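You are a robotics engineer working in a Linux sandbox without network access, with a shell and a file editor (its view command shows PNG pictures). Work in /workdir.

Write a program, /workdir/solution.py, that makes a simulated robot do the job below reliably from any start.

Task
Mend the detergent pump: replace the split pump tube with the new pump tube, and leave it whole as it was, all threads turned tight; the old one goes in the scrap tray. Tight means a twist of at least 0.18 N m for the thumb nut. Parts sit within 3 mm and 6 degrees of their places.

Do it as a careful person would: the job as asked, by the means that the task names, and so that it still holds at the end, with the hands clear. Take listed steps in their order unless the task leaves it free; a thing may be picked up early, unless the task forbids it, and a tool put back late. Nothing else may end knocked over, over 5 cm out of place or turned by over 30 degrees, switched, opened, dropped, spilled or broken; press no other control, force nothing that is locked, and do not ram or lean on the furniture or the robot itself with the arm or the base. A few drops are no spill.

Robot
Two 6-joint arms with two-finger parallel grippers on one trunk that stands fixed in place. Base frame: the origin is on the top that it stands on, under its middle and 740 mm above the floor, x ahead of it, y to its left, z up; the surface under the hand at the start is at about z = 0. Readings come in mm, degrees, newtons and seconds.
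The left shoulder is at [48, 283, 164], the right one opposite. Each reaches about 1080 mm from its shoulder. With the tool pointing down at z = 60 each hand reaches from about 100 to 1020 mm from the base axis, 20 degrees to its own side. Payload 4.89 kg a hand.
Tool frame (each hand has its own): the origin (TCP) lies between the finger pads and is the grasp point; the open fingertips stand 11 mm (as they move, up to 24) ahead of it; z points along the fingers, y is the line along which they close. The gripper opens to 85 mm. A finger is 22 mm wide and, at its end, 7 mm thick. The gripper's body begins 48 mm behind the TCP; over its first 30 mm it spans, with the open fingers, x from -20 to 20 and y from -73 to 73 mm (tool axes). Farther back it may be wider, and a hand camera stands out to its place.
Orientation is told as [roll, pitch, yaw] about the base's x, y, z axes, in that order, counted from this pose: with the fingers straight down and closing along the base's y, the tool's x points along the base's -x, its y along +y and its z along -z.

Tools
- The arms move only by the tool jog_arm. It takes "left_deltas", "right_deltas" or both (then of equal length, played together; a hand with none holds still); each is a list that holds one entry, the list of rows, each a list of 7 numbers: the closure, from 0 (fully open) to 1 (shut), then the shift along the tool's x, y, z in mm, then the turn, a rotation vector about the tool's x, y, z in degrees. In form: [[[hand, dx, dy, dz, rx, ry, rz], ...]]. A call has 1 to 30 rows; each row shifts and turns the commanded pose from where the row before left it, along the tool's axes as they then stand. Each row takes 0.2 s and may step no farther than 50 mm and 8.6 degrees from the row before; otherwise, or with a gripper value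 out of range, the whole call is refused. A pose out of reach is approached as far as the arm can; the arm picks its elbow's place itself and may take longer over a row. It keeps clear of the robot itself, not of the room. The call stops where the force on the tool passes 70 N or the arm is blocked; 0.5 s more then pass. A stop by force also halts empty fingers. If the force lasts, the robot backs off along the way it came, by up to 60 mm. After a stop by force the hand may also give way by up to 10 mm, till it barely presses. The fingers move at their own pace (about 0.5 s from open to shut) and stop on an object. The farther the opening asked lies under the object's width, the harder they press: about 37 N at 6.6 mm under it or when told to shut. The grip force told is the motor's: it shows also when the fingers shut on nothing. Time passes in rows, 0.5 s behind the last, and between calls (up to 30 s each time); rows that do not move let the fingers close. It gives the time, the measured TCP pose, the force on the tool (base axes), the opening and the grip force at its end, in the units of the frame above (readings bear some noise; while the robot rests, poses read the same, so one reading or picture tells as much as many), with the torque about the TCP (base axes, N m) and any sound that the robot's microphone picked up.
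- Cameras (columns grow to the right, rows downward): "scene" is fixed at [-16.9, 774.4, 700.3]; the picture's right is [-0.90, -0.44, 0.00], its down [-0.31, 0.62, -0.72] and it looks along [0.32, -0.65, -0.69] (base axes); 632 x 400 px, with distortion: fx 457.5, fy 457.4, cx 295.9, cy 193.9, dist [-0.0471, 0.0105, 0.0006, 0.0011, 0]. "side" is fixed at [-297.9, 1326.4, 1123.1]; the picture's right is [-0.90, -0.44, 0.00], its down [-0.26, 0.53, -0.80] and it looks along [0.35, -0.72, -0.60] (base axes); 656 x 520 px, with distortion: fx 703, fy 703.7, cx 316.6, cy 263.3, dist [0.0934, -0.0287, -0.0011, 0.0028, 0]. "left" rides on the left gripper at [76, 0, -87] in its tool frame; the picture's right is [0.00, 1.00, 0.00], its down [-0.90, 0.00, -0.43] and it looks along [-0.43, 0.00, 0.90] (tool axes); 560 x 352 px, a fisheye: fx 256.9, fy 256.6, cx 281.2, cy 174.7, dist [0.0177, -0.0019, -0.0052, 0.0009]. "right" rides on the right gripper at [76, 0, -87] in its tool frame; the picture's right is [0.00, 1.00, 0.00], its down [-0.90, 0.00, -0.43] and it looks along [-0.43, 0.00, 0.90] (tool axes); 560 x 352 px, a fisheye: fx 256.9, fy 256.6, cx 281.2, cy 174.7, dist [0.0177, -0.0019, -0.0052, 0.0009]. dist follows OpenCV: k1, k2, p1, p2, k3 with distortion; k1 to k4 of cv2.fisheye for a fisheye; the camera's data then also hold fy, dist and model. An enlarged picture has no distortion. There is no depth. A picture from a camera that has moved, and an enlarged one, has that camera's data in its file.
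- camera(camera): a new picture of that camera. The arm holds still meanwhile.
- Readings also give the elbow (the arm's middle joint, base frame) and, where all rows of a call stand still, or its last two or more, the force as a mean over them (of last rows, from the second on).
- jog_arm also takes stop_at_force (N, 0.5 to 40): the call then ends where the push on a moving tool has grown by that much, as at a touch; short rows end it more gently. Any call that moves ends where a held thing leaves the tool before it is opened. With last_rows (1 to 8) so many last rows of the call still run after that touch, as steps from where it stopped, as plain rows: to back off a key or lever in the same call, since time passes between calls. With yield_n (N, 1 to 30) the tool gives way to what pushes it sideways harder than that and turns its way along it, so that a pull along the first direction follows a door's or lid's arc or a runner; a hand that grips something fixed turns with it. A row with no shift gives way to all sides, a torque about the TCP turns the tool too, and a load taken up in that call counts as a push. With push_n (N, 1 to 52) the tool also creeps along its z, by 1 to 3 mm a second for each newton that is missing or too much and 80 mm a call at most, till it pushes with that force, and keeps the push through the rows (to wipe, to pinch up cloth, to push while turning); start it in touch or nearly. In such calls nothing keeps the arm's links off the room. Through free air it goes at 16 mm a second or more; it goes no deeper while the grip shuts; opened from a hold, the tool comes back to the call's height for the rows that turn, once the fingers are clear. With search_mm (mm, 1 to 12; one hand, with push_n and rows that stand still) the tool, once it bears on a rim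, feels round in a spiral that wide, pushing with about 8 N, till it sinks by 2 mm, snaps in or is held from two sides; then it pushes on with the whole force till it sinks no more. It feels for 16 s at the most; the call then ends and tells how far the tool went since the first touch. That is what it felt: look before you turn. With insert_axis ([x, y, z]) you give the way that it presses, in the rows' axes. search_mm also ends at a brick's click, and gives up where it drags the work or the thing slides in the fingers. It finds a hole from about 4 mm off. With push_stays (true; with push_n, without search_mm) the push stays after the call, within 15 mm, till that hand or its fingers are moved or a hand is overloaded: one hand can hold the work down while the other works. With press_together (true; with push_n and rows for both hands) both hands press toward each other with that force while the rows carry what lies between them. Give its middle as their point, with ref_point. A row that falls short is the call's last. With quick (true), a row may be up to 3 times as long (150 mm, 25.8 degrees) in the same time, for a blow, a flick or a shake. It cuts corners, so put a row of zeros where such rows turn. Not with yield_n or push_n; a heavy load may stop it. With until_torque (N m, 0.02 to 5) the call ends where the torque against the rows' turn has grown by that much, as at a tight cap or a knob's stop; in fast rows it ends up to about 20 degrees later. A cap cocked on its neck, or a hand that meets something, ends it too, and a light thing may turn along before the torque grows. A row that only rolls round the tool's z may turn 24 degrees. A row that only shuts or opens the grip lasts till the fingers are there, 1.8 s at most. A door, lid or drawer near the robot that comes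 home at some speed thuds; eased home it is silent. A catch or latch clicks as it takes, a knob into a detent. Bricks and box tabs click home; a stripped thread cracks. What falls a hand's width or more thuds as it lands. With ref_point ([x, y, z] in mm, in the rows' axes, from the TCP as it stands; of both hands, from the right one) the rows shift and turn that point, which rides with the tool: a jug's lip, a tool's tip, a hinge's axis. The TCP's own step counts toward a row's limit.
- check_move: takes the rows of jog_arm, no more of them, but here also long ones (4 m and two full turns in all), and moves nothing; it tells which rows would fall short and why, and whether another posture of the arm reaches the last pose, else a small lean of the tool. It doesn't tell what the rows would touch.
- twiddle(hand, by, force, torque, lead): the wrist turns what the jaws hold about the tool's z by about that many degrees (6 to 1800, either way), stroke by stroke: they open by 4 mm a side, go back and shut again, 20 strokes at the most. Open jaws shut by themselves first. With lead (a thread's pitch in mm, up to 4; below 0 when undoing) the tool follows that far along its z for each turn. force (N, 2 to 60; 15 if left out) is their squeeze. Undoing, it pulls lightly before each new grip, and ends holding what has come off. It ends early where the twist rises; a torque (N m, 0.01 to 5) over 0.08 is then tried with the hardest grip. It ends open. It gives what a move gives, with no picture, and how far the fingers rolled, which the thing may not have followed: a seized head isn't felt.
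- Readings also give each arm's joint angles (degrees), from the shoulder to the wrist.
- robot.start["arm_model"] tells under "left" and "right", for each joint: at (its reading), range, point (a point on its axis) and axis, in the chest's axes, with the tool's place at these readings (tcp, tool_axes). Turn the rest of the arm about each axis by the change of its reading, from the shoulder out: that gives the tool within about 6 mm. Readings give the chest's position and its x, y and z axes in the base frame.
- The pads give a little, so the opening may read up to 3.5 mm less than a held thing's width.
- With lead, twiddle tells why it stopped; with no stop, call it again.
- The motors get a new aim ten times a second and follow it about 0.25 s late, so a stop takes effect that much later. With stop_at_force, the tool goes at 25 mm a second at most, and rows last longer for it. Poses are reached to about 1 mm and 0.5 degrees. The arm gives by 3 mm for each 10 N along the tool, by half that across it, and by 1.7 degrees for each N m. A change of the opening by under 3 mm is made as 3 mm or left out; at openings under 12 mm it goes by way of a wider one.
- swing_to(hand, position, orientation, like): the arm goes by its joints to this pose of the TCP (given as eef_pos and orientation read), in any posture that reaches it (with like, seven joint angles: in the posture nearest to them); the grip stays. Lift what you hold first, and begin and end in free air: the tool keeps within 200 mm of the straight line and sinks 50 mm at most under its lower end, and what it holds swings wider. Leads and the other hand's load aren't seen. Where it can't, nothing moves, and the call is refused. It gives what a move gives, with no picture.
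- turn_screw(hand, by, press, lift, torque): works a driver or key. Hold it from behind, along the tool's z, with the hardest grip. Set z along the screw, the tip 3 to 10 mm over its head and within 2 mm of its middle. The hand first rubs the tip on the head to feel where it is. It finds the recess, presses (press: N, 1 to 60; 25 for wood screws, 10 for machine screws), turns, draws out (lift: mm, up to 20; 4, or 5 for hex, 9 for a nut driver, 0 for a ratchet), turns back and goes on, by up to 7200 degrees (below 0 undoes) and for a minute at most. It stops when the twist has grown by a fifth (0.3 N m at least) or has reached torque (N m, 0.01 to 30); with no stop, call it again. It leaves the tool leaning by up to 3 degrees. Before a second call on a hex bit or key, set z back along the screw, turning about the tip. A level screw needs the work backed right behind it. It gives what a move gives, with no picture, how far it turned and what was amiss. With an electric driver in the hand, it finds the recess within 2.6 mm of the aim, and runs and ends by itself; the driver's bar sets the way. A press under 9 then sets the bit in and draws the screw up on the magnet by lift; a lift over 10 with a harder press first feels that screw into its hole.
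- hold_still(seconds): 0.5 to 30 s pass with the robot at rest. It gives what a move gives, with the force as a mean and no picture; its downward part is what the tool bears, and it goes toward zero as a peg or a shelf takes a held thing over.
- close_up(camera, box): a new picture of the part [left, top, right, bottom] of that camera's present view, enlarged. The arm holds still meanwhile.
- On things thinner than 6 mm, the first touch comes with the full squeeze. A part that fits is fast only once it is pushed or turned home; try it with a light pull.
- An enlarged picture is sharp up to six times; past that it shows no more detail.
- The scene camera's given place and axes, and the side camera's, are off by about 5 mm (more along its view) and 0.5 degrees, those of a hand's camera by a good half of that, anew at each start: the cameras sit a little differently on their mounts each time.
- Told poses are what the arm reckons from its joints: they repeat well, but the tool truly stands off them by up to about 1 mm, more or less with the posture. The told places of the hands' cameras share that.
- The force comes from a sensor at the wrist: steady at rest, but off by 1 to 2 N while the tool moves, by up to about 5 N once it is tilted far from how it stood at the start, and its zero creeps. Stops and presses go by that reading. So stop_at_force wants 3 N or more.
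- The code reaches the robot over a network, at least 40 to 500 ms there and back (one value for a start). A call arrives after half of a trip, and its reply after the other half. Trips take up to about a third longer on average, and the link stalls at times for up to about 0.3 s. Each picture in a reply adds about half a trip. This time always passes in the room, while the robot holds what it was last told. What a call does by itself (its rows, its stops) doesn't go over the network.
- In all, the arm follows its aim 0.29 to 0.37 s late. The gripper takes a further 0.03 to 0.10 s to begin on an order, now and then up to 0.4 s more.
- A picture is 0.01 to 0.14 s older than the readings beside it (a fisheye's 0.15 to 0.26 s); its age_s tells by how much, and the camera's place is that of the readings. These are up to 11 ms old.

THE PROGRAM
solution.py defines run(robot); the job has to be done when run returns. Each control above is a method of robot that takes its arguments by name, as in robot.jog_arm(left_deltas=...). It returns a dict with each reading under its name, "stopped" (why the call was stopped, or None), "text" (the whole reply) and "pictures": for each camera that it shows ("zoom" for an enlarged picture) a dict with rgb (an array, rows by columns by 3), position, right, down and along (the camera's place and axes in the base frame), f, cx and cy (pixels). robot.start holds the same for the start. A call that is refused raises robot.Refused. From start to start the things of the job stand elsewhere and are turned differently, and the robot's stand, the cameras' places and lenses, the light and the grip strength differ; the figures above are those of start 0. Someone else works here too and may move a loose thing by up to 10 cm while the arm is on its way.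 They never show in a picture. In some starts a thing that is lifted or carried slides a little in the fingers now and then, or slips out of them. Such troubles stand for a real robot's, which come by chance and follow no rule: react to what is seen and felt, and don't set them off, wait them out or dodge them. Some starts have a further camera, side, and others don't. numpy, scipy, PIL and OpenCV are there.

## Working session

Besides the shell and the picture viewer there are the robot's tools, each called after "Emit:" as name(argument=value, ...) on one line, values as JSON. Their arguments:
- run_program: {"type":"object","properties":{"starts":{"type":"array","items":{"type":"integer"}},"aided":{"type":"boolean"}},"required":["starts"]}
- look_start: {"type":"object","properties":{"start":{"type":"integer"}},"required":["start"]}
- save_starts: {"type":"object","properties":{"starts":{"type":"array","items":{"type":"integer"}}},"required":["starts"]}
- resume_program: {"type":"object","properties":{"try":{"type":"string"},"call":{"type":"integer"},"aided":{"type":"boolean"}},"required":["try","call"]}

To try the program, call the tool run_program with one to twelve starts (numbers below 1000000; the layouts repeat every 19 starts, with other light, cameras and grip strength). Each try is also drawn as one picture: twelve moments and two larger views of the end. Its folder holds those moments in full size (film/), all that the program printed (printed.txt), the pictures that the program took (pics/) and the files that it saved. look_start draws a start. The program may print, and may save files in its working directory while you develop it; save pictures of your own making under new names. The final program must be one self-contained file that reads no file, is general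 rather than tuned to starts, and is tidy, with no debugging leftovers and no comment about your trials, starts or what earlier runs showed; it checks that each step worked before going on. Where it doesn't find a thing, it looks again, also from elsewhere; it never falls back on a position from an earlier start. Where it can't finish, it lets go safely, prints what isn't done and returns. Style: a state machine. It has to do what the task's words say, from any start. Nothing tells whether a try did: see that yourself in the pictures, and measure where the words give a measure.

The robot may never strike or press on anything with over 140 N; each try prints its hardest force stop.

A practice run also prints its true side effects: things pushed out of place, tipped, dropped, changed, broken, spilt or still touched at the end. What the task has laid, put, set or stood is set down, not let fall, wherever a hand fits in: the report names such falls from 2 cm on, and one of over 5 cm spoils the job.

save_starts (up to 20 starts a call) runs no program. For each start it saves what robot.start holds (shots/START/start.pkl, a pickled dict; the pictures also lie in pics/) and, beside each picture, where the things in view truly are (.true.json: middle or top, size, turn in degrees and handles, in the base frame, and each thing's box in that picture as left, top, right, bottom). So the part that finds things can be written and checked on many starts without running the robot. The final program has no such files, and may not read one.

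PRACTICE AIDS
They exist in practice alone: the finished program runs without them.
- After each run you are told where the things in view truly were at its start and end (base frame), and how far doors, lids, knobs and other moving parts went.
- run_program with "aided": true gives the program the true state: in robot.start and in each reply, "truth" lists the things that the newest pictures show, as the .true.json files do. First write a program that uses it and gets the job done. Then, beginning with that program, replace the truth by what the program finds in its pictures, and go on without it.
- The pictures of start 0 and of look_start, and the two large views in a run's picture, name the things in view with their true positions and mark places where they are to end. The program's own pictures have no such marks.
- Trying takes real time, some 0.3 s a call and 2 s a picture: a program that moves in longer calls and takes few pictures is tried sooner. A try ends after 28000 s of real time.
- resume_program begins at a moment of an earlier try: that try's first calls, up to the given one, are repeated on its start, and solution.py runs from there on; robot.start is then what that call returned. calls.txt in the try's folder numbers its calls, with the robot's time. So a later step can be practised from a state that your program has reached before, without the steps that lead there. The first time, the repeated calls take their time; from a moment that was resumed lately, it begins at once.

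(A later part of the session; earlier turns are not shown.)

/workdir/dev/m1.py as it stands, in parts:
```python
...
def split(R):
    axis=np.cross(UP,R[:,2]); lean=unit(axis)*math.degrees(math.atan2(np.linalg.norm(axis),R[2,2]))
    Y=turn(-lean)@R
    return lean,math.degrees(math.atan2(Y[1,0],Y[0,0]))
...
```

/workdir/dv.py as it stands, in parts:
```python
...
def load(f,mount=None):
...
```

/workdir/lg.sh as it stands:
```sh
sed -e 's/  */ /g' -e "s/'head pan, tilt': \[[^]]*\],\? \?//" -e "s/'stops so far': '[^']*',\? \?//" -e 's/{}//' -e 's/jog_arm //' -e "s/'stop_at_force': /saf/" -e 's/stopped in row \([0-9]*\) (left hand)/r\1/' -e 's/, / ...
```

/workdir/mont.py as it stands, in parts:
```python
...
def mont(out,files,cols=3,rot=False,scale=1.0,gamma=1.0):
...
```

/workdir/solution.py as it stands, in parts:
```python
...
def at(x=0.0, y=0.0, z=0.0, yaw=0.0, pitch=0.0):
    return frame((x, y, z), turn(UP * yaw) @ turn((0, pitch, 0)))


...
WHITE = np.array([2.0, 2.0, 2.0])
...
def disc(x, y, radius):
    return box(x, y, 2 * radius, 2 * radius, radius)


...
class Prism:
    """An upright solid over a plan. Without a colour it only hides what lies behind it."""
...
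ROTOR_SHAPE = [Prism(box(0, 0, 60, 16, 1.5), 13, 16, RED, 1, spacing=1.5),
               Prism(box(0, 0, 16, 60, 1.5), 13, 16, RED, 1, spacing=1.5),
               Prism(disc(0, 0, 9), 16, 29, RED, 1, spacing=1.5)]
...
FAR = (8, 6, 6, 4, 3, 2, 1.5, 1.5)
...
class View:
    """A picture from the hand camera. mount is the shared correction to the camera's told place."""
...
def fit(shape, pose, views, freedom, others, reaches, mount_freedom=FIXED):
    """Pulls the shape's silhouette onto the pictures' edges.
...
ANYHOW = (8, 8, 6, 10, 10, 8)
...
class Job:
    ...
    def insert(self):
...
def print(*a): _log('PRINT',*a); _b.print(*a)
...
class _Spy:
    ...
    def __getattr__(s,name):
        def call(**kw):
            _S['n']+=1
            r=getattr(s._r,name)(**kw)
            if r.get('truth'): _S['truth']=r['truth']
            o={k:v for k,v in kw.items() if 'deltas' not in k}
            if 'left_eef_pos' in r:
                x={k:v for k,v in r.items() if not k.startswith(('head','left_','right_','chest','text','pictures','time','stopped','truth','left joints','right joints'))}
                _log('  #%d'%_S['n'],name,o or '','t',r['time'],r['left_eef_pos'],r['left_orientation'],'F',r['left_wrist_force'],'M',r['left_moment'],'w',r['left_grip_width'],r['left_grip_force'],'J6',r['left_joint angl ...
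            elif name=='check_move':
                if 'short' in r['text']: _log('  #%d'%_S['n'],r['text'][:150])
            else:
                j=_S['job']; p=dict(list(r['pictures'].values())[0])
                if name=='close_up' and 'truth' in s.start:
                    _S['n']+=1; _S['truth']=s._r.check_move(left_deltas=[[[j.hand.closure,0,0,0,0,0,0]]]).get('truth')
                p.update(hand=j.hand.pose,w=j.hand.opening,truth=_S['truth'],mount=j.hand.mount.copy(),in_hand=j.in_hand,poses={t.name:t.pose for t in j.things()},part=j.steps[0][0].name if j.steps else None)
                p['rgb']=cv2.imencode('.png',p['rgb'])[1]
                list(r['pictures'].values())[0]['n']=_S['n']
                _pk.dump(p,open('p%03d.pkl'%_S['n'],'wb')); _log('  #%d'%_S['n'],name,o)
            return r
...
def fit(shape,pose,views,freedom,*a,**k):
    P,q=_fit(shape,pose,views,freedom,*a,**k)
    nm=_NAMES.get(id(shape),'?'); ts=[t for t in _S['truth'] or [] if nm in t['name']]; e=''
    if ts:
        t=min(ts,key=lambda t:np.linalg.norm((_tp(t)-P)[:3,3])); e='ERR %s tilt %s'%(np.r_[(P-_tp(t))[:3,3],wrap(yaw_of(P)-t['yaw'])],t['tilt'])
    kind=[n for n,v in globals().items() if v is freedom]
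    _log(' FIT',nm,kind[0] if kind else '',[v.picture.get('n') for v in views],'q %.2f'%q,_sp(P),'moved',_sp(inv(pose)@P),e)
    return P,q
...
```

Emit:
resume_program(try="034_start97", call=96, aided=true)

```text
start 97: the program ran to its end; ended at 608 s after 63 calls; force stops 0; side effects: none; picture: runs/037_start97/film.png
truly, at the start (base frame, mm): pump body middle [328.0, 63.0, 53.0], turned -96.0 degrees; new pump tube middle [315.0, 391.0, 24.0], turned -5.0 degrees; pump rotor middle [343.0, 61.0, 73.0], turned -96.0 degrees; pump cover middle [343.0, 61.0, 100.0], turned -96.0 degrees; thumb nut middle [348.0, 113.0, 103.0], turned -96.0 degrees; thumb nut middle [338.0, 9.0, 103.0], turned -96.0 degrees; split pump tube middle [320.0, 63.0, 74.0], turned -96.0 degrees; scrap top [343.0, -217.0, 4.0], turned -97.0 degrees; pump leaflet middle [575.0, 73.0, 133.0], turned -89.0 degrees; scrap tray middle [343.0, -217.0, 15.0], turned -97.0 degrees; spares board middle [340.0, 341.0, 4.0], turned -86.0 degrees
truly, at the end (base frame, mm): pump body middle [326.0, 63.0, 53.0], turned -95.0 degrees; new pump tube middle [315.0, 391.0, 24.0], turned -5.0 degrees; pump rotor middle [341.0, 62.0, 73.0], turned -96.0 degrees; pump cover middle [329.0, 543.0, 11.0], turned -95.0 degrees; thumb nut middle [364.0, 205.0, 9.0], turned -127.0 degrees; thumb nut middle [351.0, -88.0, 9.0], turned -5.0 degrees; split pump tube middle [317.0, 64.0, 74.0], turned -96.0 degrees; scrap top [343.0, -217.0, 4.0], turned -97.0 degrees; pump leaflet middle [575.0, 73.0, 133.0], turned -89.0 degrees; spares board middle [340.0, 341.0, 4.0], turned -86.0 degrees; scrap tray middle [343.0, -217.0, 15.0], turned -97.0 degrees
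```

```bash
cd /workdir && awk '/STATE carry cover/{p=1} p' runs/037_start97/log.txt | sh lg.sh | grep -v "close_up\|camera\|pump body\|w 8\.\|w 85" | awk '/ANYHOW \[[0-9]*,[0-9]*,/{next} 1' | cut -c1-150 | head -32
```

```text
STATE carry cover real 80
 #44 t 578.3 [133.4,94.8,169.7] [-44.9,-0.1,164.5] F [1.8,-1.3,-1.3] M [0.11,0.11,0.28] w 4.8 41.1 
 FIT pump cover HELD [46] q 0.59 [ 148.1 147.7 118.8 -105.7 130.5 -36.3] moved [ 0. 0.1 0. -0. -0. 0.5] ERR [ 2.1 10.7 15.8 0.3] tilt 135
 FIT pump cover HELD [46] q 0.55 [ 138. 149.8 119.4 -114.3 131.1 -35. ] moved [ 0. 0. 0.1 0.4 -0.6 0.7] ERR [-8. 12.8 16.4 -8.3] tilt 135
 FIT pump cover HELD [46] q 0.37 [157.2 143. 118.1 -91.4 130.7 -30.4] moved [-0.1 -0.1 2. 0.1 -1.9 -0.3] ERR [11.2 6. 15.1 14.6] tilt 135
 FIT pump cover HELD [46] q 0.68 [ 127.4 148.8 119.5 -122.5 129.1 -33.1] moved [ 0. -0. 2.7 1.2 -0.3 -1.8] ERR [-18.6 11.8 16.5 -16.5] tilt 135
 FIT pump cover HELD [46] q 0.28 [166.4 138.7 120. -83. 130.2 -32.3] moved [ 0. 0. 1.8 -0.1 -1.4 -0.3] ERR [20.4 1.7 17. 23. ] tilt 135
STATE set_aside cover real 84
 #48 t 585.5 [324.4,495.5,159.2] [45.1,0.2,-0.4] F [1.7,-1.2,-0.3] M [-0.02,0.1,0.23] w 4.8 41.2 
 #49 t 586.4 [324.4,495.5,159.3] [45.1,0.2,-0.4] F [1.9,-1.3,-0.3] M [-0.02,0.13,0.25] w 4.8 40.7 
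 #50 {saf8} t 588.6 [324.6,495.6,130.6] [45.1,0.2,-0.4] F [2.0,-0.8,-0.9] M [0.02,0.15,0.27] w 4.8 40.9 
 #51 {saf4} t 592.0 [324.5,495.7,98.6] [45.2,0.3,-0.3] F [1.5,-1.0,-0.2] M [-0.03,0.08,0.22] w 4.8 40.7 STOP r14
 #52 t 593.1 [324.5,495.6,98.6] [45.2,0.3,-0.3] F [1.4,-1.3,0.1] M [0.03,0.07,0.21] w 18.9 0.4 
 #53 t 594.7 [323.8,495.9,155.0] [45.2,0.3,-0.3] F [2.0,-1.8,-0.6] M [0.21,0.15,0.28] w 18.9 0.0 
STATE advance cover real 110
 #54 t 597.8 [346.7,553.8,154.9] [-0.3,-0.3,18.0] F [0.5,-0.7,-0.1] M [0.07,0.05,-0.03] w 18.9 0.0 
 #57 t 601.4 [325.0,569.0,154.4] [-0.1,0.0,87.5] F [0.4,-0.6,-0.8] M [0.08,0.06,0.01] w 18.9 0.1 
 FIT pump cover ANYHOW [56,59] q 0.92 [328.2 542.4 0.2 85.1 0.2 0.1] moved [-4.3 -3.8 0.2 -4.8 0.1 -0.2] ERR [ -0.8 -0.6 0.2 -179.9] tilt 0
 FIT pump cover ANYHOW [56,59] q 0.72 [ 328.2 542.3 5.4 -143.2 -87.3 -157. ] moved [ 4.4 -3.9 16.1 4.8 -0.3 -0.2] ERR [ -0.8 -0.7 5.4 -48.2] tilt 0
STATE withdraw real 121
 #60 t 603.1 [324.8,569.0,155.4] [-0.1,0.0,87.5] F [0.6,-0.4,-0.6] M [0.05,0.08,0.0] w 18.9 0.1 
 #61 t 607.9 [352.3,100.2,319.6] [0.2,0.3,0.2] F [0.5,-0.4,-0.2] M [0.02,0.06,-0.03] w 84.9 0.0 
END mount [-0.8 1.6 1.4]
```

View /workdir/runs/037_start97/film.png

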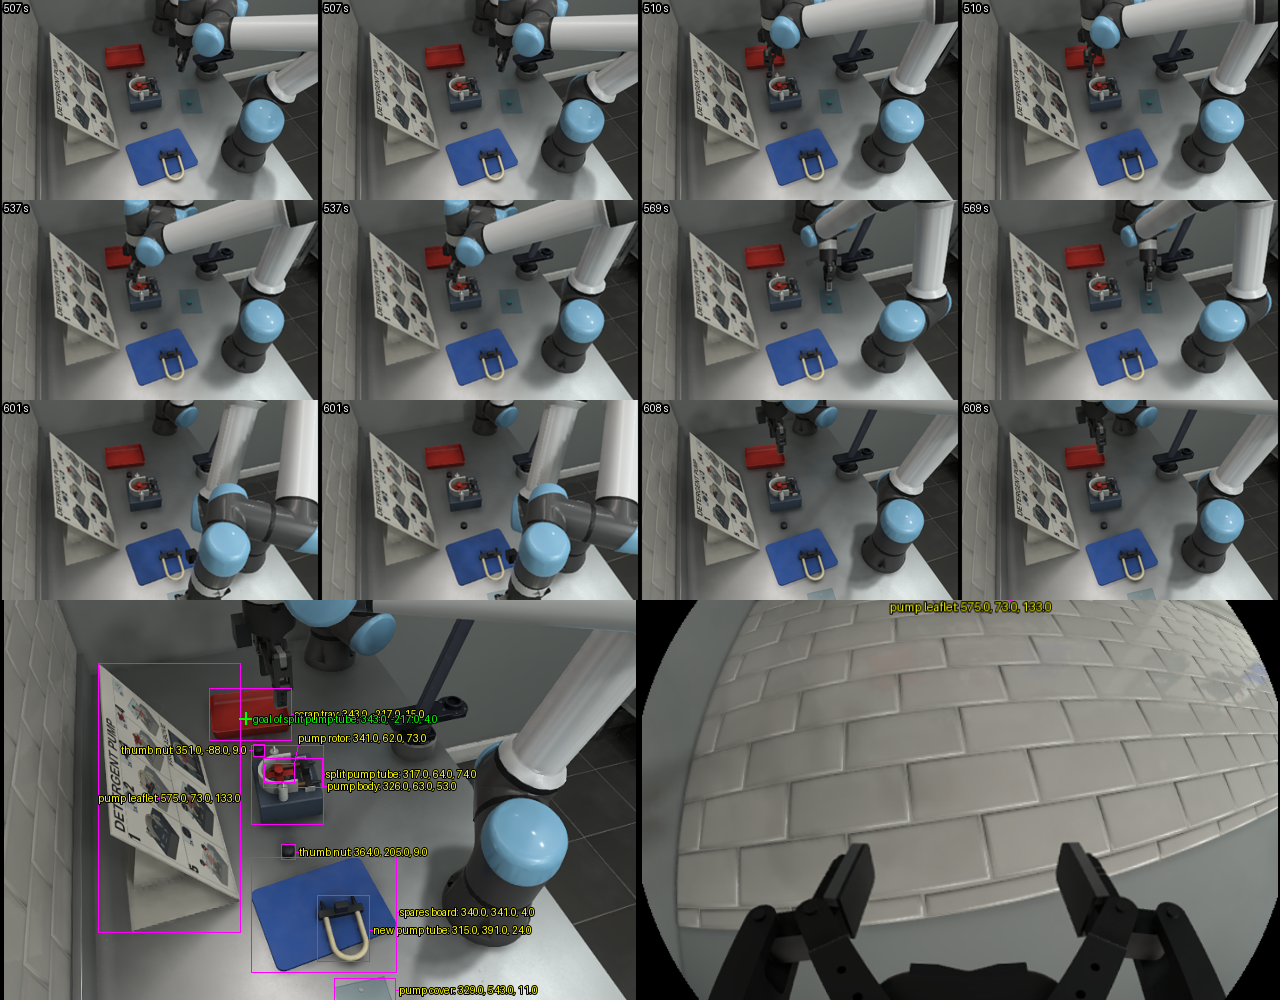

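```bash
cd /workdir && cat inj3.py
```

```text
# fault injection: let go at a random moment of a carry
_I={'rng':None,'t':None}
_lift=Job.lift
def lift(self):
    if _I['rng'] is None:
        _I['rng']=np.random.default_rng(int(self.robot.start['pictures']['left']['rgb'].sum())+SEED); del self.steps[-2:]
    r=_I['rng']; _I['t']=None
    if not self.part.threaded and self.mishaps<3 and r.random()<.62:
        _I['t']=self.hand.reading['time']+r.uniform(1.5,19 if self.destination!=BENCH else 14)
    return _lift(self)
Job.lift=lift
_jog=Hand.jog
def jog(self,rows,**o):
    j=_S['job']
    if _I['t'] and j.in_hand is not None and self.closure==1:
        k=int((_I['t']-self.reading['time'])/.2)
        if k<len(rows)+2:
            k=min(max(k,0),len(rows)-1,26); _I['t']=None; op=1-(self.opening+12)/85
            _jog(self,rows[:k]+[[op]+r[1:] for r in (rows[k:]+self.rest(3))[:3]],**o)
            _log('INJECT drop',j.part.name,j.destination,_sp(self.pose@j.in_hand))
            self.closure=op; _jog(self,self.rows([at(z=25)@self.pose],25)+self.rest(2)); self.grip(0)
            raise Mishap('injected slip')
    return _jog(self,rows,**o)
Hand.jog=jog
SEED=0
```

```bash
cd /workdir && sed -i 's/if not self.part.threaded and self.mishaps<3 and r.random()<.62:/if self.mishaps<2 and r.random()<.5:/; s/r.uniform(1.5,19 if self.destination!=BENCH else 14)/r.uniform(1.5,17 if self.destination!=BENCH else 9)/' inj3.py && python3 build.py inj3.py
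```

```text
UNUSED LOCAL search {'score'}
longest line 122
1178 lines
```

Emit:
run_program(starts=[104,105,106,107,108,109,110,111,112,113,114,115], aided=true)

```text
start 104: the program ran to its end; ended at 920 s after 337 calls; force stops 0; side effects: none; picture: runs/038_start104/film.png
truly, at the start (base frame, mm): pump body middle [261.0, 145.0, 53.0], turned -97.0 degrees; new pump tube middle [239.0, 437.0, 24.0], turned -42.0 degrees; pump rotor middle [276.0, 143.0, 73.0], turned -97.0 degrees; pump cover middle [276.0, 143.0, 100.0], turned -97.0 degrees; thumb nut middle [282.0, 195.0, 103.0], turned -97.0 degrees; thumb nut middle [270.0, 91.0, 103.0], turned -97.0 degrees; split pump tube middle [253.0, 146.0, 74.0], turned -97.0 degrees; scrap top [324.0, -144.0, 4.0], turned -81.0 degrees; pump leaflet middle [597.0, 204.0, 133.0], turned -87.0 degrees; spares board middle [322.0, 370.0, 4.0], turned -101.0 degrees; scrap tray middle [324.0, -144.0, 15.0], turned -81.0 degrees
truly, at the end (base frame, mm): pump body middle [260.0, 145.0, 53.0], turned -96.0 degrees; new pump tube middle [239.0, 437.0, 24.0], turned -42.0 degrees; pump rotor middle [275.0, 144.0, 73.0], turned -96.0 degrees; pump cover middle [275.0, 144.0, 100.0], turned -96.0 degrees; thumb nut middle [488.0, 220.0, 13.0], turned -14.0 degrees; thumb nut middle [284.0, -10.0, 9.0], turned -6.0 degrees; split pump tube middle [251.0, 146.0, 74.0], turned -96.0 degrees; scrap top [324.0, -144.0, 4.0], turned -81.0 degrees; pump leaflet middle [599.0, 204.0, 133.0], turned -87.0 degrees; scrap tray middle [324.0, -144.0, 15.0], turned -81.0 degrees; spares board middle [322.0, 370.0, 4.0], turned -101.0 degrees
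Trouble in set_aside (first thumb nut): injected slip
Trouble in set_aside (first thumb nut): injected slip
Trouble in set_aside (first thumb nut): it slipped out of the fingers
Trouble in set_aside (second thumb nut): injected slip
Trouble in take (second thumb nut): the fingers met something
Trouble in take (second thumb nut): the fingers met something
Trouble in take (second thumb nut): the fingers met something
Trouble in take (second thumb nut): the fingers met something
Trouble in take (second thumb nut): the fingers met something
Trouble in take (second thumb nut): the fingers met something
Trouble in take (second thumb nut): the fingers met something
Not done: putting the second thumb nut on the bench.
Not done: putting the cover on the bench.
Not done: putting the rotor on the bench.
Not done: putting the split tube in the scrap tray.
Not done: putting the new tube on the pump.
Not done: putting the rotor on the pump.
Not done: putting the cover on the pump.

start 105: the program ran to its end; ended at 1060 s after 414 calls; force stops 0; side effects: none; picture: runs/038_start105/film.png
truly, at the start (base frame, mm): pump body middle [258.0, -44.0, 53.0], turned -62.0 degrees; new pump tube middle [284.0, 341.0, 24.0], turned 65.0 degrees; pump rotor middle [271.0, -37.0, 73.0], turned -62.0 degrees; pump cover middle [271.0, -37.0, 100.0], turned -62.0 degrees; thumb nut middle [247.0, 10.0, 103.0], turned -62.0 degrees; thumb nut middle [295.0, -83.0, 103.0], turned -62.0 degrees; split pump tube middle [250.0, -48.0, 74.0], turned -62.0 degrees; scrap top [316.0, -272.0, 4.0], turned -61.0 degrees; pump leaflet middle [613.0, 48.0, 133.0], turned -87.0 degrees; scrap tray middle [316.0, -272.0, 15.0], turned -61.0 degrees
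truly, at the end (base frame, mm): pump body middle [257.0, -43.0, 53.0], turned -61.0 degrees; new pump tube middle [284.0, 341.0, 24.0], turned 65.0 degrees; pump rotor middle [367.0, 45.0, 15.0], turned 78.0 degrees; pump cover middle [358.0, 132.0, 11.0], turned -119.0 degrees; thumb nut middle [213.0, 170.0, 9.0], turned -31.0 degrees; thumb nut middle [405.0, -128.0, 9.0], turned -19.0 degrees; split pump tube middle [250.0, -47.0, 74.0], turned -61.0 degrees; scrap top [316.0, -272.0, 4.0], turned -61.0 degrees; pump leaflet middle [613.0, 48.0, 133.0], turned -87.0 degrees; spares board middle [335.0, 341.0, 4.0], turned -80.0 degrees
Trouble in set_aside (first thumb nut): injected slip
Trouble in set_aside (second thumb nut): injected slip
Trouble in set_aside (rotor): injected slip
Trouble in set_aside (rotor): injected slip
Trouble in take (rotor): the fingers met something
Trouble in take (rotor): the fingers met something
Trouble in take (rotor): the fingers met something
Trouble in take (rotor): the fingers met something
Trouble in take (rotor): the fingers met something
Trouble in take (rotor): the fingers met something
Not done: putting the rotor on the bench.
Not done: putting the split tube in the scrap tray.
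Not done: putting the new tube on the pump.
Not done: putting the rotor on the pump.
Not done: putting the cover on the pump.

start 106: the program ran to its end; ended at 1268 s after 649 calls; force stops 0; side effects: none; picture: runs/038_start106/film.png
truly, at the start (base frame, mm): pump body middle [359.0, 1.0, 53.0], turned -113.0 degrees; new pump tube middle [276.0, 406.0, 24.0], turned -112.0 degrees; pump rotor middle [373.0, -4.0, 73.0], turned -113.0 degrees; pump cover middle [373.0, -4.0, 100.0], turned -113.0 degrees; thumb nut middle [393.0, 44.0, 103.0], turned -113.0 degrees; thumb nut middle [353.0, -53.0, 103.0], turned -113.0 degrees; split pump tube middle [351.0, 5.0, 74.0], turned -113.0 degrees; scrap top [319.0, -229.0, 4.0], turned -118.0 degrees; pump leaflet middle [581.0, 14.0, 133.0], turned -83.0 degrees; scrap tray middle [319.0, -229.0, 15.0], turned -118.0 degrees; spares board middle [330.0, 381.0, 4.0], turned -93.0 degrees
truly, at the end (base frame, mm): 
Trouble in set_aside (first thumb nut): injected slip
Trouble in set_aside (first thumb nut): injected slip
Trouble in set_aside (second thumb nut): injected slip
Trouble in set_aside (second thumb nut): injected slip
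Trouble in set_aside (rotor): injected slip
Trouble in carry (rotor): injected slip
Trouble in discard (split tube): injected slip
Trouble in take (new tube): it has moved
Trouble in insert (cover): injected slip

start 107: the program ran to its end; ended at 1476 s after 649 calls; force stops 0; side effects: none; picture: runs/038_start107/film.png
truly, at the start (base frame, mm): pump body middle [291.0, 10.0, 53.0], turned -67.0 degrees; new pump tube middle [258.0, 414.0, 24.0], turned 1.0 degrees; pump rotor middle [304.0, 15.0, 73.0], turned -67.0 degrees; pump cover middle [304.0, 15.0, 100.0], turned -67.0 degrees; thumb nut middle [284.0, 63.0, 103.0], turned -67.0 degrees; thumb nut middle [325.0, -32.0, 103.0], turned -67.0 degrees; split pump tube middle [283.0, 6.0, 74.0], turned -67.0 degrees; scrap top [382.0, -222.0, 4.0], turned -61.0 degrees; pump leaflet middle [590.0, 137.0, 133.0], turned -99.0 degrees; scrap tray middle [382.0, -222.0, 15.0], turned -61.0 degrees; spares board middle [328.0, 392.0, 4.0], turned -86.0 degrees
truly, at the end (base frame, mm): pump body middle [289.0, 10.0, 53.0], turned -65.0 degrees; new pump tube middle [281.0, 6.0, 74.0], turned -66.0 degrees; pump rotor middle [303.0, 16.0, 73.0], turned -65.0 degrees; pump cover middle [303.0, 17.0, 100.0], turned -65.0 degrees; thumb nut middle [200.0, 133.0, 9.0], turned -81.0 degrees; thumb nut middle [153.0, -51.0, 9.0], turned -51.0 degrees; split pump tube middle [375.0, -226.0, 20.0], turned -62.0 degrees; scrap top [382.0, -222.0, 4.0], turned -61.0 degrees; pump leaflet middle [590.0, 137.0, 133.0], turned -99.0 degrees; spares board middle [328.0, 392.0, 4.0], turned -86.0 degrees; scrap tray middle [382.0, -222.0, 15.0], turned -61.0 degrees
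Trouble in set_aside (cover): injected slip
Trouble in carry (rotor): injected slip
Trouble in lift (rotor): injected slip
Trouble in discard (split tube): injected slip
Trouble in carry (split tube): injected slip
Trouble in insert (cover): injected slip
Trouble in carry (cover): injected slip
Trouble in take (cover): it has moved
Trouble in insert (cover): it does not go home

start 108: the program ran to its end; ended at 1344 s after 709 calls; force stops 0; side effects: none; picture: runs/038_start108/film.png
truly, at the start (base frame, mm): pump body middle [313.0, 8.0, 53.0], turned -111.0 degrees; new pump tube middle [265.0, 389.0, 24.0], turned -45.0 degrees; pump rotor middle [327.0, 3.0, 73.0], turned -111.0 degrees; pump cover middle [327.0, 3.0, 100.0], turned -111.0 degrees; thumb nut middle [346.0, 51.0, 103.0], turned -111.0 degrees; thumb nut middle [308.0, -46.0, 103.0], turned -111.0 degrees; split pump tube middle [305.0, 11.0, 74.0], turned -111.0 degrees; scrap top [318.0, -188.0, 4.0], turned -80.0 degrees; pump leaflet middle [592.0, 150.0, 133.0], turned -92.0 degrees; spares board middle [331.0, 340.0, 4.0], turned -102.0 degrees
truly, at the end (base frame, mm): pump body middle [316.0, 15.0, 53.0], turned -114.0 degrees; new pump tube middle [307.0, 18.0, 74.0], turned -114.0 degrees; pump rotor middle [330.0, 8.0, 73.0], turned -114.0 degrees; pump cover middle [330.0, 8.0, 100.0], turned -114.0 degrees; thumb nut middle [388.0, 140.0, 9.0], turned 82.0 degrees; thumb nut middle [150.0, -46.0, 9.0], turned -116.0 degrees; split pump tube middle [310.0, -190.0, 20.0], turned -80.0 degrees; scrap top [318.0, -188.0, 4.0], turned -80.0 degrees; pump leaflet middle [592.0, 150.0, 133.0], turned -92.0 degrees; spares board middle [331.0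, 340.0, 4.0], turned -102.0 degrees; scrap tray middle [318.0, -188.0, 15.0], turned -80.0 degrees
Trouble in set_aside (second thumb nut): injected slip
Trouble in set_aside (cover): injected slip
Trouble in set_aside (cover): injected slip
Trouble in discard (split tube): injected slip
Trouble in discard (split tube): injected slip
Trouble in insert (new tube): injected slip
Trouble in take (new tube): it is not between the fingers
Trouble in take (new tube): it is not between the fingers
Trouble in take (new tube): it is not between the fingers
Trouble in take (new tube): it is not between the fingers
Trouble in insert (rotor): injected slip

start 109: the program ran to its end; ended at 1122 s after 441 calls; force stops 0; side effects: none; picture: runs/038_start109/film.png
truly, at the start (base frame, mm): pump body middle [248.0, -12.0, 53.0], turned -122.0 degrees; new pump tube middle [291.0, 364.0, 24.0], turned 6.0 degrees; pump rotor middle [261.0, -20.0, 73.0], turned -122.0 degrees; pump cover middle [261.0, -20.0, 100.0], turned -122.0 degrees; thumb nut middle [289.0, 23.0, 103.0], turned -122.0 degrees; thumb nut middle [233.0, -64.0, 103.0], turned -122.0 degrees; split pump tube middle [241.0, -8.0, 74.0], turned -122.0 degrees; scrap top [398.0, -242.0, 4.0], turned -120.0 degrees; pump leaflet middle [591.0, 132.0, 133.0], turned -92.0 degrees; scrap tray middle [398.0, -242.0, 15.0], turned -120.0 degrees; spares board middle [323.0, 346.0, 4.0], turned -102.0 degrees
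truly, at the end (base frame, mm): pump body middle [248.0, -10.0, 53.0], turned -122.0 degrees; new pump tube middle [240.0, -5.0, 74.0], turned -122.0 degrees; pump rotor middle [260.0, -17.0, 73.0], turned -122.0 degrees; pump cover middle [261.0, -18.0, 100.0], turned -121.0 degrees; thumb nut middle [348.0, 101.0, 9.0], turned -161.0 degrees; thumb nut middle [386.0, -79.0, 9.0], turned -45.0 degrees; split pump tube middle [391.0, -238.0, 20.0], turned -120.0 degrees; scrap top [398.0, -242.0, 4.0], turned -120.0 degrees; pump leaflet middle [591.0, 132.0, 133.0], turned -92.0 degrees; spares board middle [323.0, 346.0, 4.0], turned -102.0 degrees
Trouble in set_aside (first thumb nut): injected slip
Trouble in carry (cover): injected slip
Trouble in discard (split tube): injected slip
Trouble in discard (split tube): injected slip

start 110: the program ran to its end; ended at 1181 s after 587 calls; force stops 0; side effects: none; picture: runs/038_start110/film.png
truly, at the start (base frame, mm): pump body middle [307.0, 92.0, 53.0], turned -113.0 degrees; new pump tube middle [241.0, 419.0, 24.0], turned -36.0 degrees; pump rotor middle [321.0, 86.0, 73.0], turned -113.0 degrees; pump cover middle [321.0, 86.0, 100.0], turned -113.0 degrees; thumb nut middle [341.0, 134.0, 103.0], turned -113.0 degrees; thumb nut middle [301.0, 38.0, 103.0], turned -113.0 degrees; split pump tube middle [299.0, 96.0, 74.0], turned -113.0 degrees; scrap top [323.0, -205.0, 4.0], turned -65.0 degrees; pump leaflet middle [599.0, 17.0, 133.0], turned -99.0 degrees; scrap tray middle [323.0, -205.0, 15.0], turned -65.0 degrees
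truly, at the end (base frame, mm): pump body middle [305.0, 94.0, 53.0], turned -112.0 degrees; new pump tube middle [297.0, 97.0, 74.0], turned -113.0 degrees; pump rotor middle [319.0, 87.0, 73.0], turned -113.0 degrees; pump cover middle [319.0, 88.0, 100.0], turned -112.0 degrees; thumb nut middle [382.0, 222.0, 9.0], turned -31.0 degrees; thumb nut middle [304.0, -68.0, 9.0], turned 29.0 degrees; split pump tube middle [314.0, -209.0, 20.0], turned -65.0 degrees; scrap top [323.0, -205.0, 4.0], turned -65.0 degrees; pump leaflet middle [599.0, 17.0, 133.0], turned -99.0 degrees; spares board middle [326.0, 369.0, 4.0], turned -89.0 degrees; scrap tray middle [323.0, -205.0, 15.0], turned -65.0 degrees
Trouble in set_aside (first thumb nut): injected slip
Trouble in set_aside (first thumb nut): injected slip
Trouble in take (first thumb nut): it has moved
Trouble in set_aside (second thumb nut): injected slip
Trouble in set_aside (cover): injected slip
Trouble in carry (cover): injected slip
Trouble in discard (split tube): injected slip
Trouble in insert (cover): injected slip

start 111: the program ran to its end; ended at 1397 s after 711 calls; force stops 0; side effects: none; picture: runs/038_start111/film.png
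truly, at the start (base frame, mm): pump body middle [326.0, 71.0, 53.0], turned -103.0 degrees; new pump tube middle [295.0, 368.0, 24.0], turned -173.0 degrees; pump rotor middle [341.0, 67.0, 73.0], turned -103.0 degrees; pump cover middle [341.0, 67.0, 100.0], turned -103.0 degrees; thumb nut middle [353.0, 118.0, 103.0], turned -103.0 degrees; thumb nut middle [329.0, 17.0, 103.0], turned -103.0 degrees; split pump tube middle [318.0, 73.0, 74.0], turned -103.0 degrees; scrap top [341.0, -237.0, 4.0], turned -98.0 degrees; pump leaflet middle [609.0, 71.0, 133.0], turned -92.0 degrees; scrap tray middle [341.0, -237.0, 15.0], turned -98.0 degrees
truly, at the end (base frame, mm): 
Trouble in set_aside (first thumb nut): injected slip
Trouble in set_aside (first thumb nut): injected slip
Trouble in set_aside (second thumb nut): injected slip
Trouble in set_aside (cover): injected slip
Trouble in take (cover): it has moved
Trouble in set_aside (rotor): injected slip
Trouble in set_aside (new tube): injected slip
Trouble in insert (new tube): nothing bears it
Trouble in insert (rotor): injected slip
Trouble in insert (cover): injected slip

start 112: the program ran to its end; ended at 802 s after 445 calls; force stops 0; side effects: none; picture: runs/038_start112/film.png
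truly, at the start (base frame, mm): pump body middle [293.0, 140.0, 53.0], turned -107.0 degrees; new pump tube middle [329.0, 449.0, 22.0], turned -155.0 degrees; pump rotor middle [308.0, 135.0, 73.0], turned -107.0 degrees; pump cover middle [308.0, 135.0, 100.0], turned -107.0 degrees; thumb nut middle [323.0, 185.0, 103.0], turned -107.0 degrees; thumb nut middle [293.0, 86.0, 103.0], turned -107.0 degrees; split pump tube middle [285.0, 142.0, 74.0], turned -107.0 degrees; scrap top [339.0, -195.0, 4.0], turned -68.0 degrees; pump leaflet middle [597.0, 102.0, 133.0], turned -87.0 degrees; spares board middle [326.0, 355.0, 4.0], turned -88.0 degrees; scrap tray middle [339.0, -195.0, 15.0], turned -68.0 degrees
truly, at the end (base frame, mm): pump body middle [291.0, 141.0, 53.0], turned -107.0 degrees; new pump tube middle [329.0, 449.0, 22.0], turned -155.0 degrees; pump rotor middle [40.0, 55.0, 15.0], turned -116.0 degrees; pump cover middle [172.0, -19.0, 11.0], turned -152.0 degrees; thumb nut middle [396.0, 12.0, 9.0], turned -3.0 degrees; thumb nut middle [278.0, -14.0, 9.0], turned -34.0 degrees; split pump tube middle [283.0, 144.0, 74.0], turned -107.0 degrees; scrap top [339.0, -195.0, 4.0], turned -68.0 degrees; pump leaflet middle [597.0, 102.0, 133.0], turned -87.0 degrees; spares board middle [326.0, 355.0, 4.0], turned -88.0 degrees; scrap tray middle [339.0, -195.0, 15.0], turned -68.0 degrees
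Trouble in set_aside (second thumb nut): injected slip
Trouble in set_aside (second thumb nut): injected slip
Trouble in set_aside (rotor): injected slip
Trouble in take (rotor): no grasp is in reach
Trouble in take (rotor): no grasp is in reach
Trouble in take (rotor): no grasp is in reach
Trouble in take (rotor): no grasp is in reach
Trouble in take (rotor): no grasp is in reach
Trouble in take (rotor): no grasp is in reach
Trouble in take (rotor): no grasp is in reach
Not done: putting the rotor on the bench.
Not done: putting the split tube in the scrap tray.
Not done: putting the new tube on the pump.
Not done: putting the rotor on the pump.
Not done: putting the cover on the pump.

start 113: the program ran to its end; ended at 1309 s after 622 calls; force stops 0; side effects: none; picture: runs/038_start113/film.png
truly, at the start (base frame, mm): pump body middle [298.0, 0.0, 53.0], turned -104.0 degrees; new pump tube middle [209.0, 412.0, 24.0], turned -17.0 degrees; pump rotor middle [313.0, -3.0, 73.0], turned -104.0 degrees; pump cover middle [313.0, -3.0, 100.0], turned -104.0 degrees; thumb nut middle [325.0, 47.0, 103.0], turned -104.0 degrees; thumb nut middle [300.0, -54.0, 103.0], turned -104.0 degrees; split pump tube middle [290.0, 2.0, 74.0], turned -104.0 degrees; scrap top [354.0, -198.0, 4.0], turned -96.0 degrees; pump leaflet middle [538.0, 146.0, 133.0], turned -83.0 degrees; scrap tray middle [354.0, -198.0, 15.0], turned -96.0 degrees
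truly, at the end (base frame, mm): pump body middle [296.0, 0.0, 53.0], turned -104.0 degrees; new pump tube middle [287.0, 3.0, 74.0], turned -104.0 degrees; pump rotor middle [310.0, -4.0, 73.0], turned -104.0 degrees; pump cover middle [311.0, -4.0, 100.0], turned -104.0 degrees; thumb nut middle [393.0, 125.0, 9.0], turned -98.0 degrees; thumb nut middle [140.0, -22.0, 9.0], turned 28.0 degrees; split pump tube middle [347.0, -197.0, 20.0], turned -96.0 degrees; scrap top [354.0, -198.0, 4.0], turned -96.0 degrees; pump leaflet middle [538.0, 146.0, 133.0], turned -83.0 degrees; spares board middle [284.0, 338.0, 4.0], turned -85.0 degrees; scrap tray middle [354.0, -198.0, 15.0], turned -96.0 degrees
Trouble in carry (first thumb nut): injected slip
Trouble in set_aside (second thumb nut): injected slip
Trouble in take (second thumb nut): it has moved
Trouble in carry (cover): injected slip
Trouble in lift (cover): injected slip
Trouble in discard (split tube): injected slip
Trouble in insert (new tube): injected slip
Trouble in carry (new tube): injected slip
Trouble in insert (rotor): injected slip

start 114: the program ran to its end; ended at 870 s after 341 calls; force stops 0; side effects: none; picture: runs/038_start114/film.png
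truly, at the start (base frame, mm): pump body middle [334.0, 22.0, 53.0], turned -40.0 degrees; new pump tube middle [286.0, 444.0, 22.0], turned 59.0 degrees; pump rotor middle [344.0, 34.0, 73.0], turned -40.0 degrees; pump cover middle [344.0, 34.0, 100.0], turned -40.0 degrees; thumb nut middle [304.0, 67.0, 103.0], turned -40.0 degrees; thumb nut middle [384.0, 0.0, 103.0], turned -40.0 degrees; split pump tube middle [329.0, 16.0, 74.0], turned -40.0 degrees; scrap top [326.0, -208.0, 4.0], turned -83.0 degrees; pump leaflet middle [599.0, 114.0, 133.0], turned -92.0 degrees; spares board middle [329.0, 355.0, 4.0], turned -82.0 degrees; scrap tray middle [326.0, -208.0, 15.0], turned -83.0 degrees
truly, at the end (base frame, mm): pump body middle [333.0, 23.0, 53.0], turned -40.0 degrees; new pump tube middle [286.0, 444.0, 22.0], turned 59.0 degrees; pump rotor middle [393.0, 250.0, 15.0], turned -20.0 degrees; pump cover middle [155.0, 83.0, 11.0], turned -135.0 degrees; thumb nut middle [235.0, 133.0, 9.0], turned -30.0 degrees; thumb nut middle [394.0, 158.0, 9.0], turned 0.0 degrees; split pump tube middle [328.0, 17.0, 74.0], turned -40.0 degrees; scrap top [326.0, -208.0, 4.0], turned -83.0 degrees; pump leaflet middle [599.0, 114.0, 133.0], turned -92.0 degrees; spares board middle [329.0, 355.0, 4.0], turned -82.0 degrees; scrap tray middle [326.0, -208.0, 15.0], turned -83.0 degrees
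Trouble in set_aside (cover): injected slip
Trouble in carry (cover): injected slip
Trouble in set_aside (rotor): injected slip
Trouble in take (rotor): the fingers met something
Trouble in take (rotor): the fingers met something
Trouble in take (rotor): the fingers met something
Trouble in take (rotor): the fingers met something
Trouble in take (rotor): the fingers met something
Trouble in take (rotor): the fingers met something
Trouble in take (rotor): the fingers met something
Not done: putting the rotor on the bench.
Not done: putting the split tube in the scrap tray.
Not done: putting the new tube on the pump.
Not done: putting the rotor on the pump.
Not done: putting the cover on the pump.

start 115: the program ran to its end; ended at 1182 s after 618 calls; force stops 0; side effects: none; picture: runs/038_start115/film.png
truly, at the start (base frame, mm): pump body middle [340.0, 33.0, 53.0], turned -117.0 degrees; new pump tube middle [320.0, 354.0, 24.0], turned 104.0 degrees; pump rotor middle [354.0, 26.0, 73.0], turned -117.0 degrees; pump cover middle [354.0, 26.0, 100.0], turned -117.0 degrees; thumb nut middle [377.0, 73.0, 103.0], turned -117.0 degrees; thumb nut middle [330.0, -20.0, 103.0], turned -117.0 degrees; split pump tube middle [333.0, 37.0, 74.0], turned -117.0 degrees; scrap top [384.0, -215.0, 4.0], turned -75.0 degrees; pump leaflet middle [593.0, 178.0, 133.0], turned -84.0 degrees; spares board middle [322.0, 329.0, 4.0], turned -81.0 degrees; scrap tray middle [384.0, -215.0, 15.0], turned -75.0 degrees
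truly, at the end (base frame, mm): 
Trouble in set_aside (second thumb nut): injected slip
Trouble in set_aside (second thumb nut): injected slip
Trouble in set_aside (cover): injected slip
Trouble in discard (split tube): injected slip
Trouble in insert (new tube): injected slip
Trouble in carry (rotor): injected slip
Trouble in insert (rotor): injected slip
Trouble in carry (cover): it slipped out of the fingers
```

```bash
cd /workdir && for s in 105 114 112 104; do echo == $s; n=$(grep -n "PRINT Trouble in take" runs/038_start$s/log.txt | head -1 | cut -d: -f1); sed -n "$((n-16)),$((n))p" runs/038_start$s/log.txt | sh lg.sh | grep "FIT\|STOP\|short" | tail -3 | cut -c1-170; done; for s in 106 111 115; do echo == $s; grep "SEATED" runs/038_start$s/log.txt | sh lg.sh | sed 's/\[[0-9,]*\] q/q/; s/\[[^]]*\] moved/moved/' | cut -c1-120; done; cat pk.py | head -30; cat mont.py | head -20
```

```text
== 105
 FIT pump rotor ANYHOW [290,293] q 0.71 [368.6 46.1 -0.4 -11.4 0.5 -0.3] moved [-0.3 0.6 1.5 0.1 -1.1 1.3] ERR [ 0.6 0.1 -0.9 -90.4] tilt 180
 FIT pump rotor STANDING [298] q 0.57 [368.2 45.5 -0.4 -11.4 0.5 -0.3] moved [-0.2 -0.6 0. 0.1 -0. -0. ] ERR [ 0.2 -0.5 -0.9 -90.4] tilt 180
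 #300 {saf6} t 868.8 [368.3,45.6,48.5] [0.5,0.0,-56.2] F [0.2,-0.2,0.6] M [0.07,0.02,-0.02] w 34.8 3.3 STOP r11
== 114
 FIT pump rotor ANYHOW [201,204] q 0.68 [391.9 250.3 -0.2 -19.9 0.1 0.6] moved [ 1.5 0.7 -0.3 -1.1 0.2 -1.4] ERR [-1.1 0.3 -0.7 0.1] tilt 180
 FIT pump rotor STANDING [209] q 0.68 [392.6 250. -0.2 -19.9 0.1 0.6] moved [ 0.8 0. 0. 0. -0. -0. ] ERR [-0.4 0. -0.7 0.1] tilt 180
 #211 {saf6} t 676.6 [392.8,249.8,51.6] [-0.2,0.2,-19.6] F [0.8,-0.1,0.8] M [0.04,0.09,0.0] w 34.4 0.2 STOP r11
== 112
 #256 left hand would fall short: row 2,3,4,5,6,7 (row 2: the arm would meet the robot's body; short by 4.0 mm and 21.0 degrees; no clear posture reach
 #257 left hand would fall short: row 3,4,5,6,7 (row 3: the arm would meet the robot's body; short by 1.0 mm and 9.0 degrees; no clear posture reaches t
 #258 left hand would fall short: row 4,5,6,7,8 (row 4: the arm would meet the robot's body; short by 1.0 mm and 7.0 degrees; no clear posture reaches t
== 104
 FIT thumb nut ANYHOW [189,192] q 0.57 [480.1 226.5 10.4 -20.3 34. 88.3] moved [ 5.6 -0.7 0.5 0.7 -2.1 4.6] ERR [-4.9 5.5 6.4 -2.3] tilt 90
 FIT thumb nut STANDING [197] q 0.86 [ 487.6 229.8 12.7 -109.4 84.9 -29. ] moved [-1.2 -1. -0. -0.1 0. 0. ] ERR [ 2.6 8.8 8.7 -91.4] tilt 90
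 #200 {saf6} t 673.4 [475.7,210.9,33.4] [-38.2,-37.7,96.9] F [0.7,0.9,-0.4] M [-0.02,-0.07,-0.12] w 42.9 0.0 STOP r11
== 106
 FIT tube SEATED q 0.55 moved [ 0.4 0. -0.8 -0.2 -0.8 0. ] 
 FIT pump rotor SEATED q 0.81 moved [ 0.1 -0.5 0.5 -0.1 -0.2 -0.2] 
 FIT pump cover SEATED q 0.90 moved [ 0.5 0.2 -0.1 0.3 0. -0. ] 
== 111
 FIT tube SEATED q 0.65 moved [-0.4 -0.2 0. 0.2 -1.6 -0. ] 
 FIT pump rotor SEATED q 0.89 moved [ 0.2 -0.1 0.8 -0.5 -0.2 -0.2] 
 FIT pump cover SEATED q 0.92 moved [-0. -0.2 0.3 0.2 0.2 -0. ] 
== 115
 FIT tube SEATED q 0.52 moved [ 0.3 0.1 -1. -0.2 -0.6 -0.4] 
 FIT pump rotor SEATED q 0.84 moved [ 0.3 -0.1 0.3 -0.1 -0.1 -0.1] 
 FIT pump cover SEATED q 0.93 moved [ 0.3 0.3 -0.1 0.3 0. -0.1] 
import sys,pickle,cv2,numpy as np
from mont import mont
def load(f): return pickle.load(open(f,'rb'))
if __name__=='__main__':
    import argparse
    a=argparse.ArgumentParser(); a.add_argument('out'); a.add_argument('f',nargs='+'); a.add_argument('-c',type=int,default=3); a.add_argument('-s',type=float,default=1); a.add_argument('-g',type=float,default=1)
    a=a.parse_args(); mont(a.out,[np.ascontiguousarray(load(f)['rgb'][:,:,::-1]) for f in a.f],a.c,False,a.s,a.g)
import sys,cv2,numpy as np
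def mont(out,files,cols=3,rot=False,scale=1.0,gamma=1.0):
    ims=[cv2.imread(f) if isinstance(f,str) else f for f in files]
    if rot: ims=[cv2.rotate(i,cv2.ROTATE_180) for i in ims]
    ims=[cv2.resize(i,None,fx=scale,fy=scale,interpolation=cv2.INTER_CUBIC if scale>1 else cv2.INTER_AREA) for i in ims]
    h=max(i.shape[0] for i in ims); w=max(i.shape[1] for i in ims)
    rows=(len(ims)+cols-1)//cols
    M=np.zeros((rows*h,cols*w,3),np.uint8)
    for k,i in enumerate(ims):
        M[k//cols*h:k//cols*h+i.shape[0],k%cols*w:k%cols*w+i.shape[1]]=i
    if gamma!=1: M=(255*(M/255.)**gamma).astype(np.uint8)
    cv2.imwrite(out,M)
if __name__=='__main__':
    import argparse
    a=argparse.ArgumentParser(); a.add_argument('out'); a.add_argument('f',nargs='+'); a.add_argument('-c',type=int,default=3); a.add_argument('-r',action='store_true'); a.add_argument('-s',type=float,default=1); a.add_argument('-g',type=float,default=1)
    a=a.parse_args(); mont(a.out,a.f,a.c,a.r,a.s,a.g)
```

```bash
cd /workdir && python3 - <<'EOF'
import pickle,cv2,numpy as np
from mont import mont
ims=[]
for s,n in ((105,290),(105,298),(114,201),(114,209)):
    p=pickle.load(open(f'runs/038_start{s}/p{n}.pkl','rb')); im=cv2.imdecode(p['rgb'],1)[:,:,::-1]; ims.append(cv2.resize(np.ascontiguousarray(im),(320,320),interpolation=cv2.INTER_AREA))
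mont('v/rot_up.png',ims,4)
EOF
tail -3 runs/038_start106/log.txt | cut -c1-200; grep -c ERR runs/038_start106/log.txt; grep -n "FIT" runs/038_start106/log.txt | grep -v ERR | head -2 | cut -c1-80; grep -n "ERR" runs/038_start106/log.txt | tail -1 | cut -c1-80; tail -2 runs/038_start106/calls.txt
```

```text
  #648 jog_arm  t 1263.9 [328.5, -244.9, 155.0] [0.2, 0.1, -56.9] F [0.2, -0.6, 0.3] M [0.09, 0.03, 0.01] w 85.1 0.1 J6 0.4  
  #649 jog_arm  t 1267.6 [349.9, 100.1, 319.2] [-0.1, -0.3, -0.2] F [-0.4, -0.5, 0.4] M [0.05, -0.02, 0.02] w 85.1 0.0 J6 29.5  
END mount [-0.9  1.6 -1.9]
209
462: FIT pump body STANDING [253] q 0.86 [ 371.5   -3.1   -0.  -112.     0.     
466: FIT pump body STANDING [257] q 0.80 [ 371.5   -3.2    0.  -112.1    0.     
451: FIT thumb nut HELD [244] q 0.90 [368.6 210.5  60.1 -89.7   0.1  18.1] moved
648 1263.9 s jog_arm
649 1267.6 s jog_arm
```

View /workdir/v/rot_up.png

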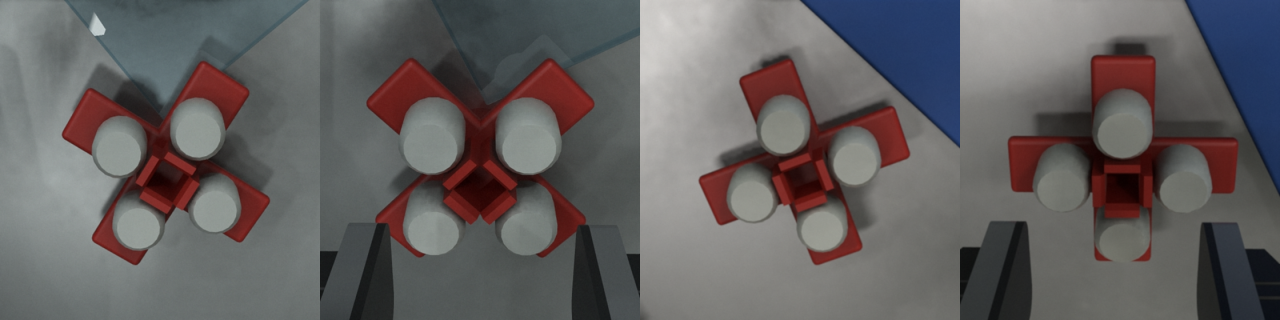

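```bash
cd /workdir && python3 build.py final >/dev/null && cat > /tmp/t11.py <<'EOF'
import sys,pickle,re,glob; sys.path.insert(0,'/workdir')
from solution import *
np.set_printoptions(precision=2,suppress=True)
def view(f):
    p=pickle.load(open(f,'rb')); p['rgb']=cv2.imdecode(p['rgb'],1); return View(p,p['hand'],p['w'],p['mount'].copy())
T=at(z=29,pitch=180)
def und(r,R): return [Prism(disc(x,y,R),0,13,WHITE,1) for x,y in ((r,0),(-r,0),(0,r),(0,-r))]
for s,ns,g in ((105,(290,293),at(368.6,46.1,0,-11.4)),(114,(201,204),at(391.9,250.3,0,-19.9))):
    V=[view(f'runs/038_start{s}/p{n}.pkl') for n in ns]
    for r in (15,16,17):
        print(s,r,[round(float(fit(ROTOR_SHAPE+und(r,R),g@T,V,ANYHOW,(),FAR)[1]),2) for R in (6,6.5,7,7.5,8)])
k=0
for f in sorted(glob.glob('runs/038_*/log.txt')):
    for l in open(f):
        m=re.match(r' FIT pump rotor ANYHOW \[(\d+), (\d+)\] q (\S+) \[(.*?)\].*tilt 0',l)
        if m and float(m.group(3))>.6:
            V=[view(f.replace('log.txt','p%03d.pkl'%int(m.group(i)))) for i in (1,2)]; g=at(*np.array(m.group(4).split(),float)[:4])
            print(f[5:17],m.group(3),round(float(fit(ROTOR_SHAPE+und(16,7),g@T,V,ANYHOW,(),FAR)[1]),2))
EOF
python3 /tmp/t11.py
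```

```text
105 15 [0.71, 0.8, 0.83, 0.83, 0.71]
105 16 [0.75, 0.78, 0.78, 0.71, 0.68]
105 17 [0.7, 0.67, 0.67, 0.69, 0.69]
114 15 [0.7, 0.79, 0.83, 0.81, 0.73]
114 16 [0.72, 0.75, 0.76, 0.68, 0.68]
114 17 [0.71, 0.66, 0.65, 0.66, 0.66]
038_start105 0.90 0.62
038_start107 0.91 0.58
038_start107 0.90 0.59
038_start108 0.95 0.65
038_start112 0.83 0.54
038_start112 0.83 0.54
038_start112 0.82 0.54
038_start112 0.83 0.54
038_start112 0.82 0.55
038_start112 0.83 0.54
038_start112 0.83 0.53
038_start113 0.87 0.59
```

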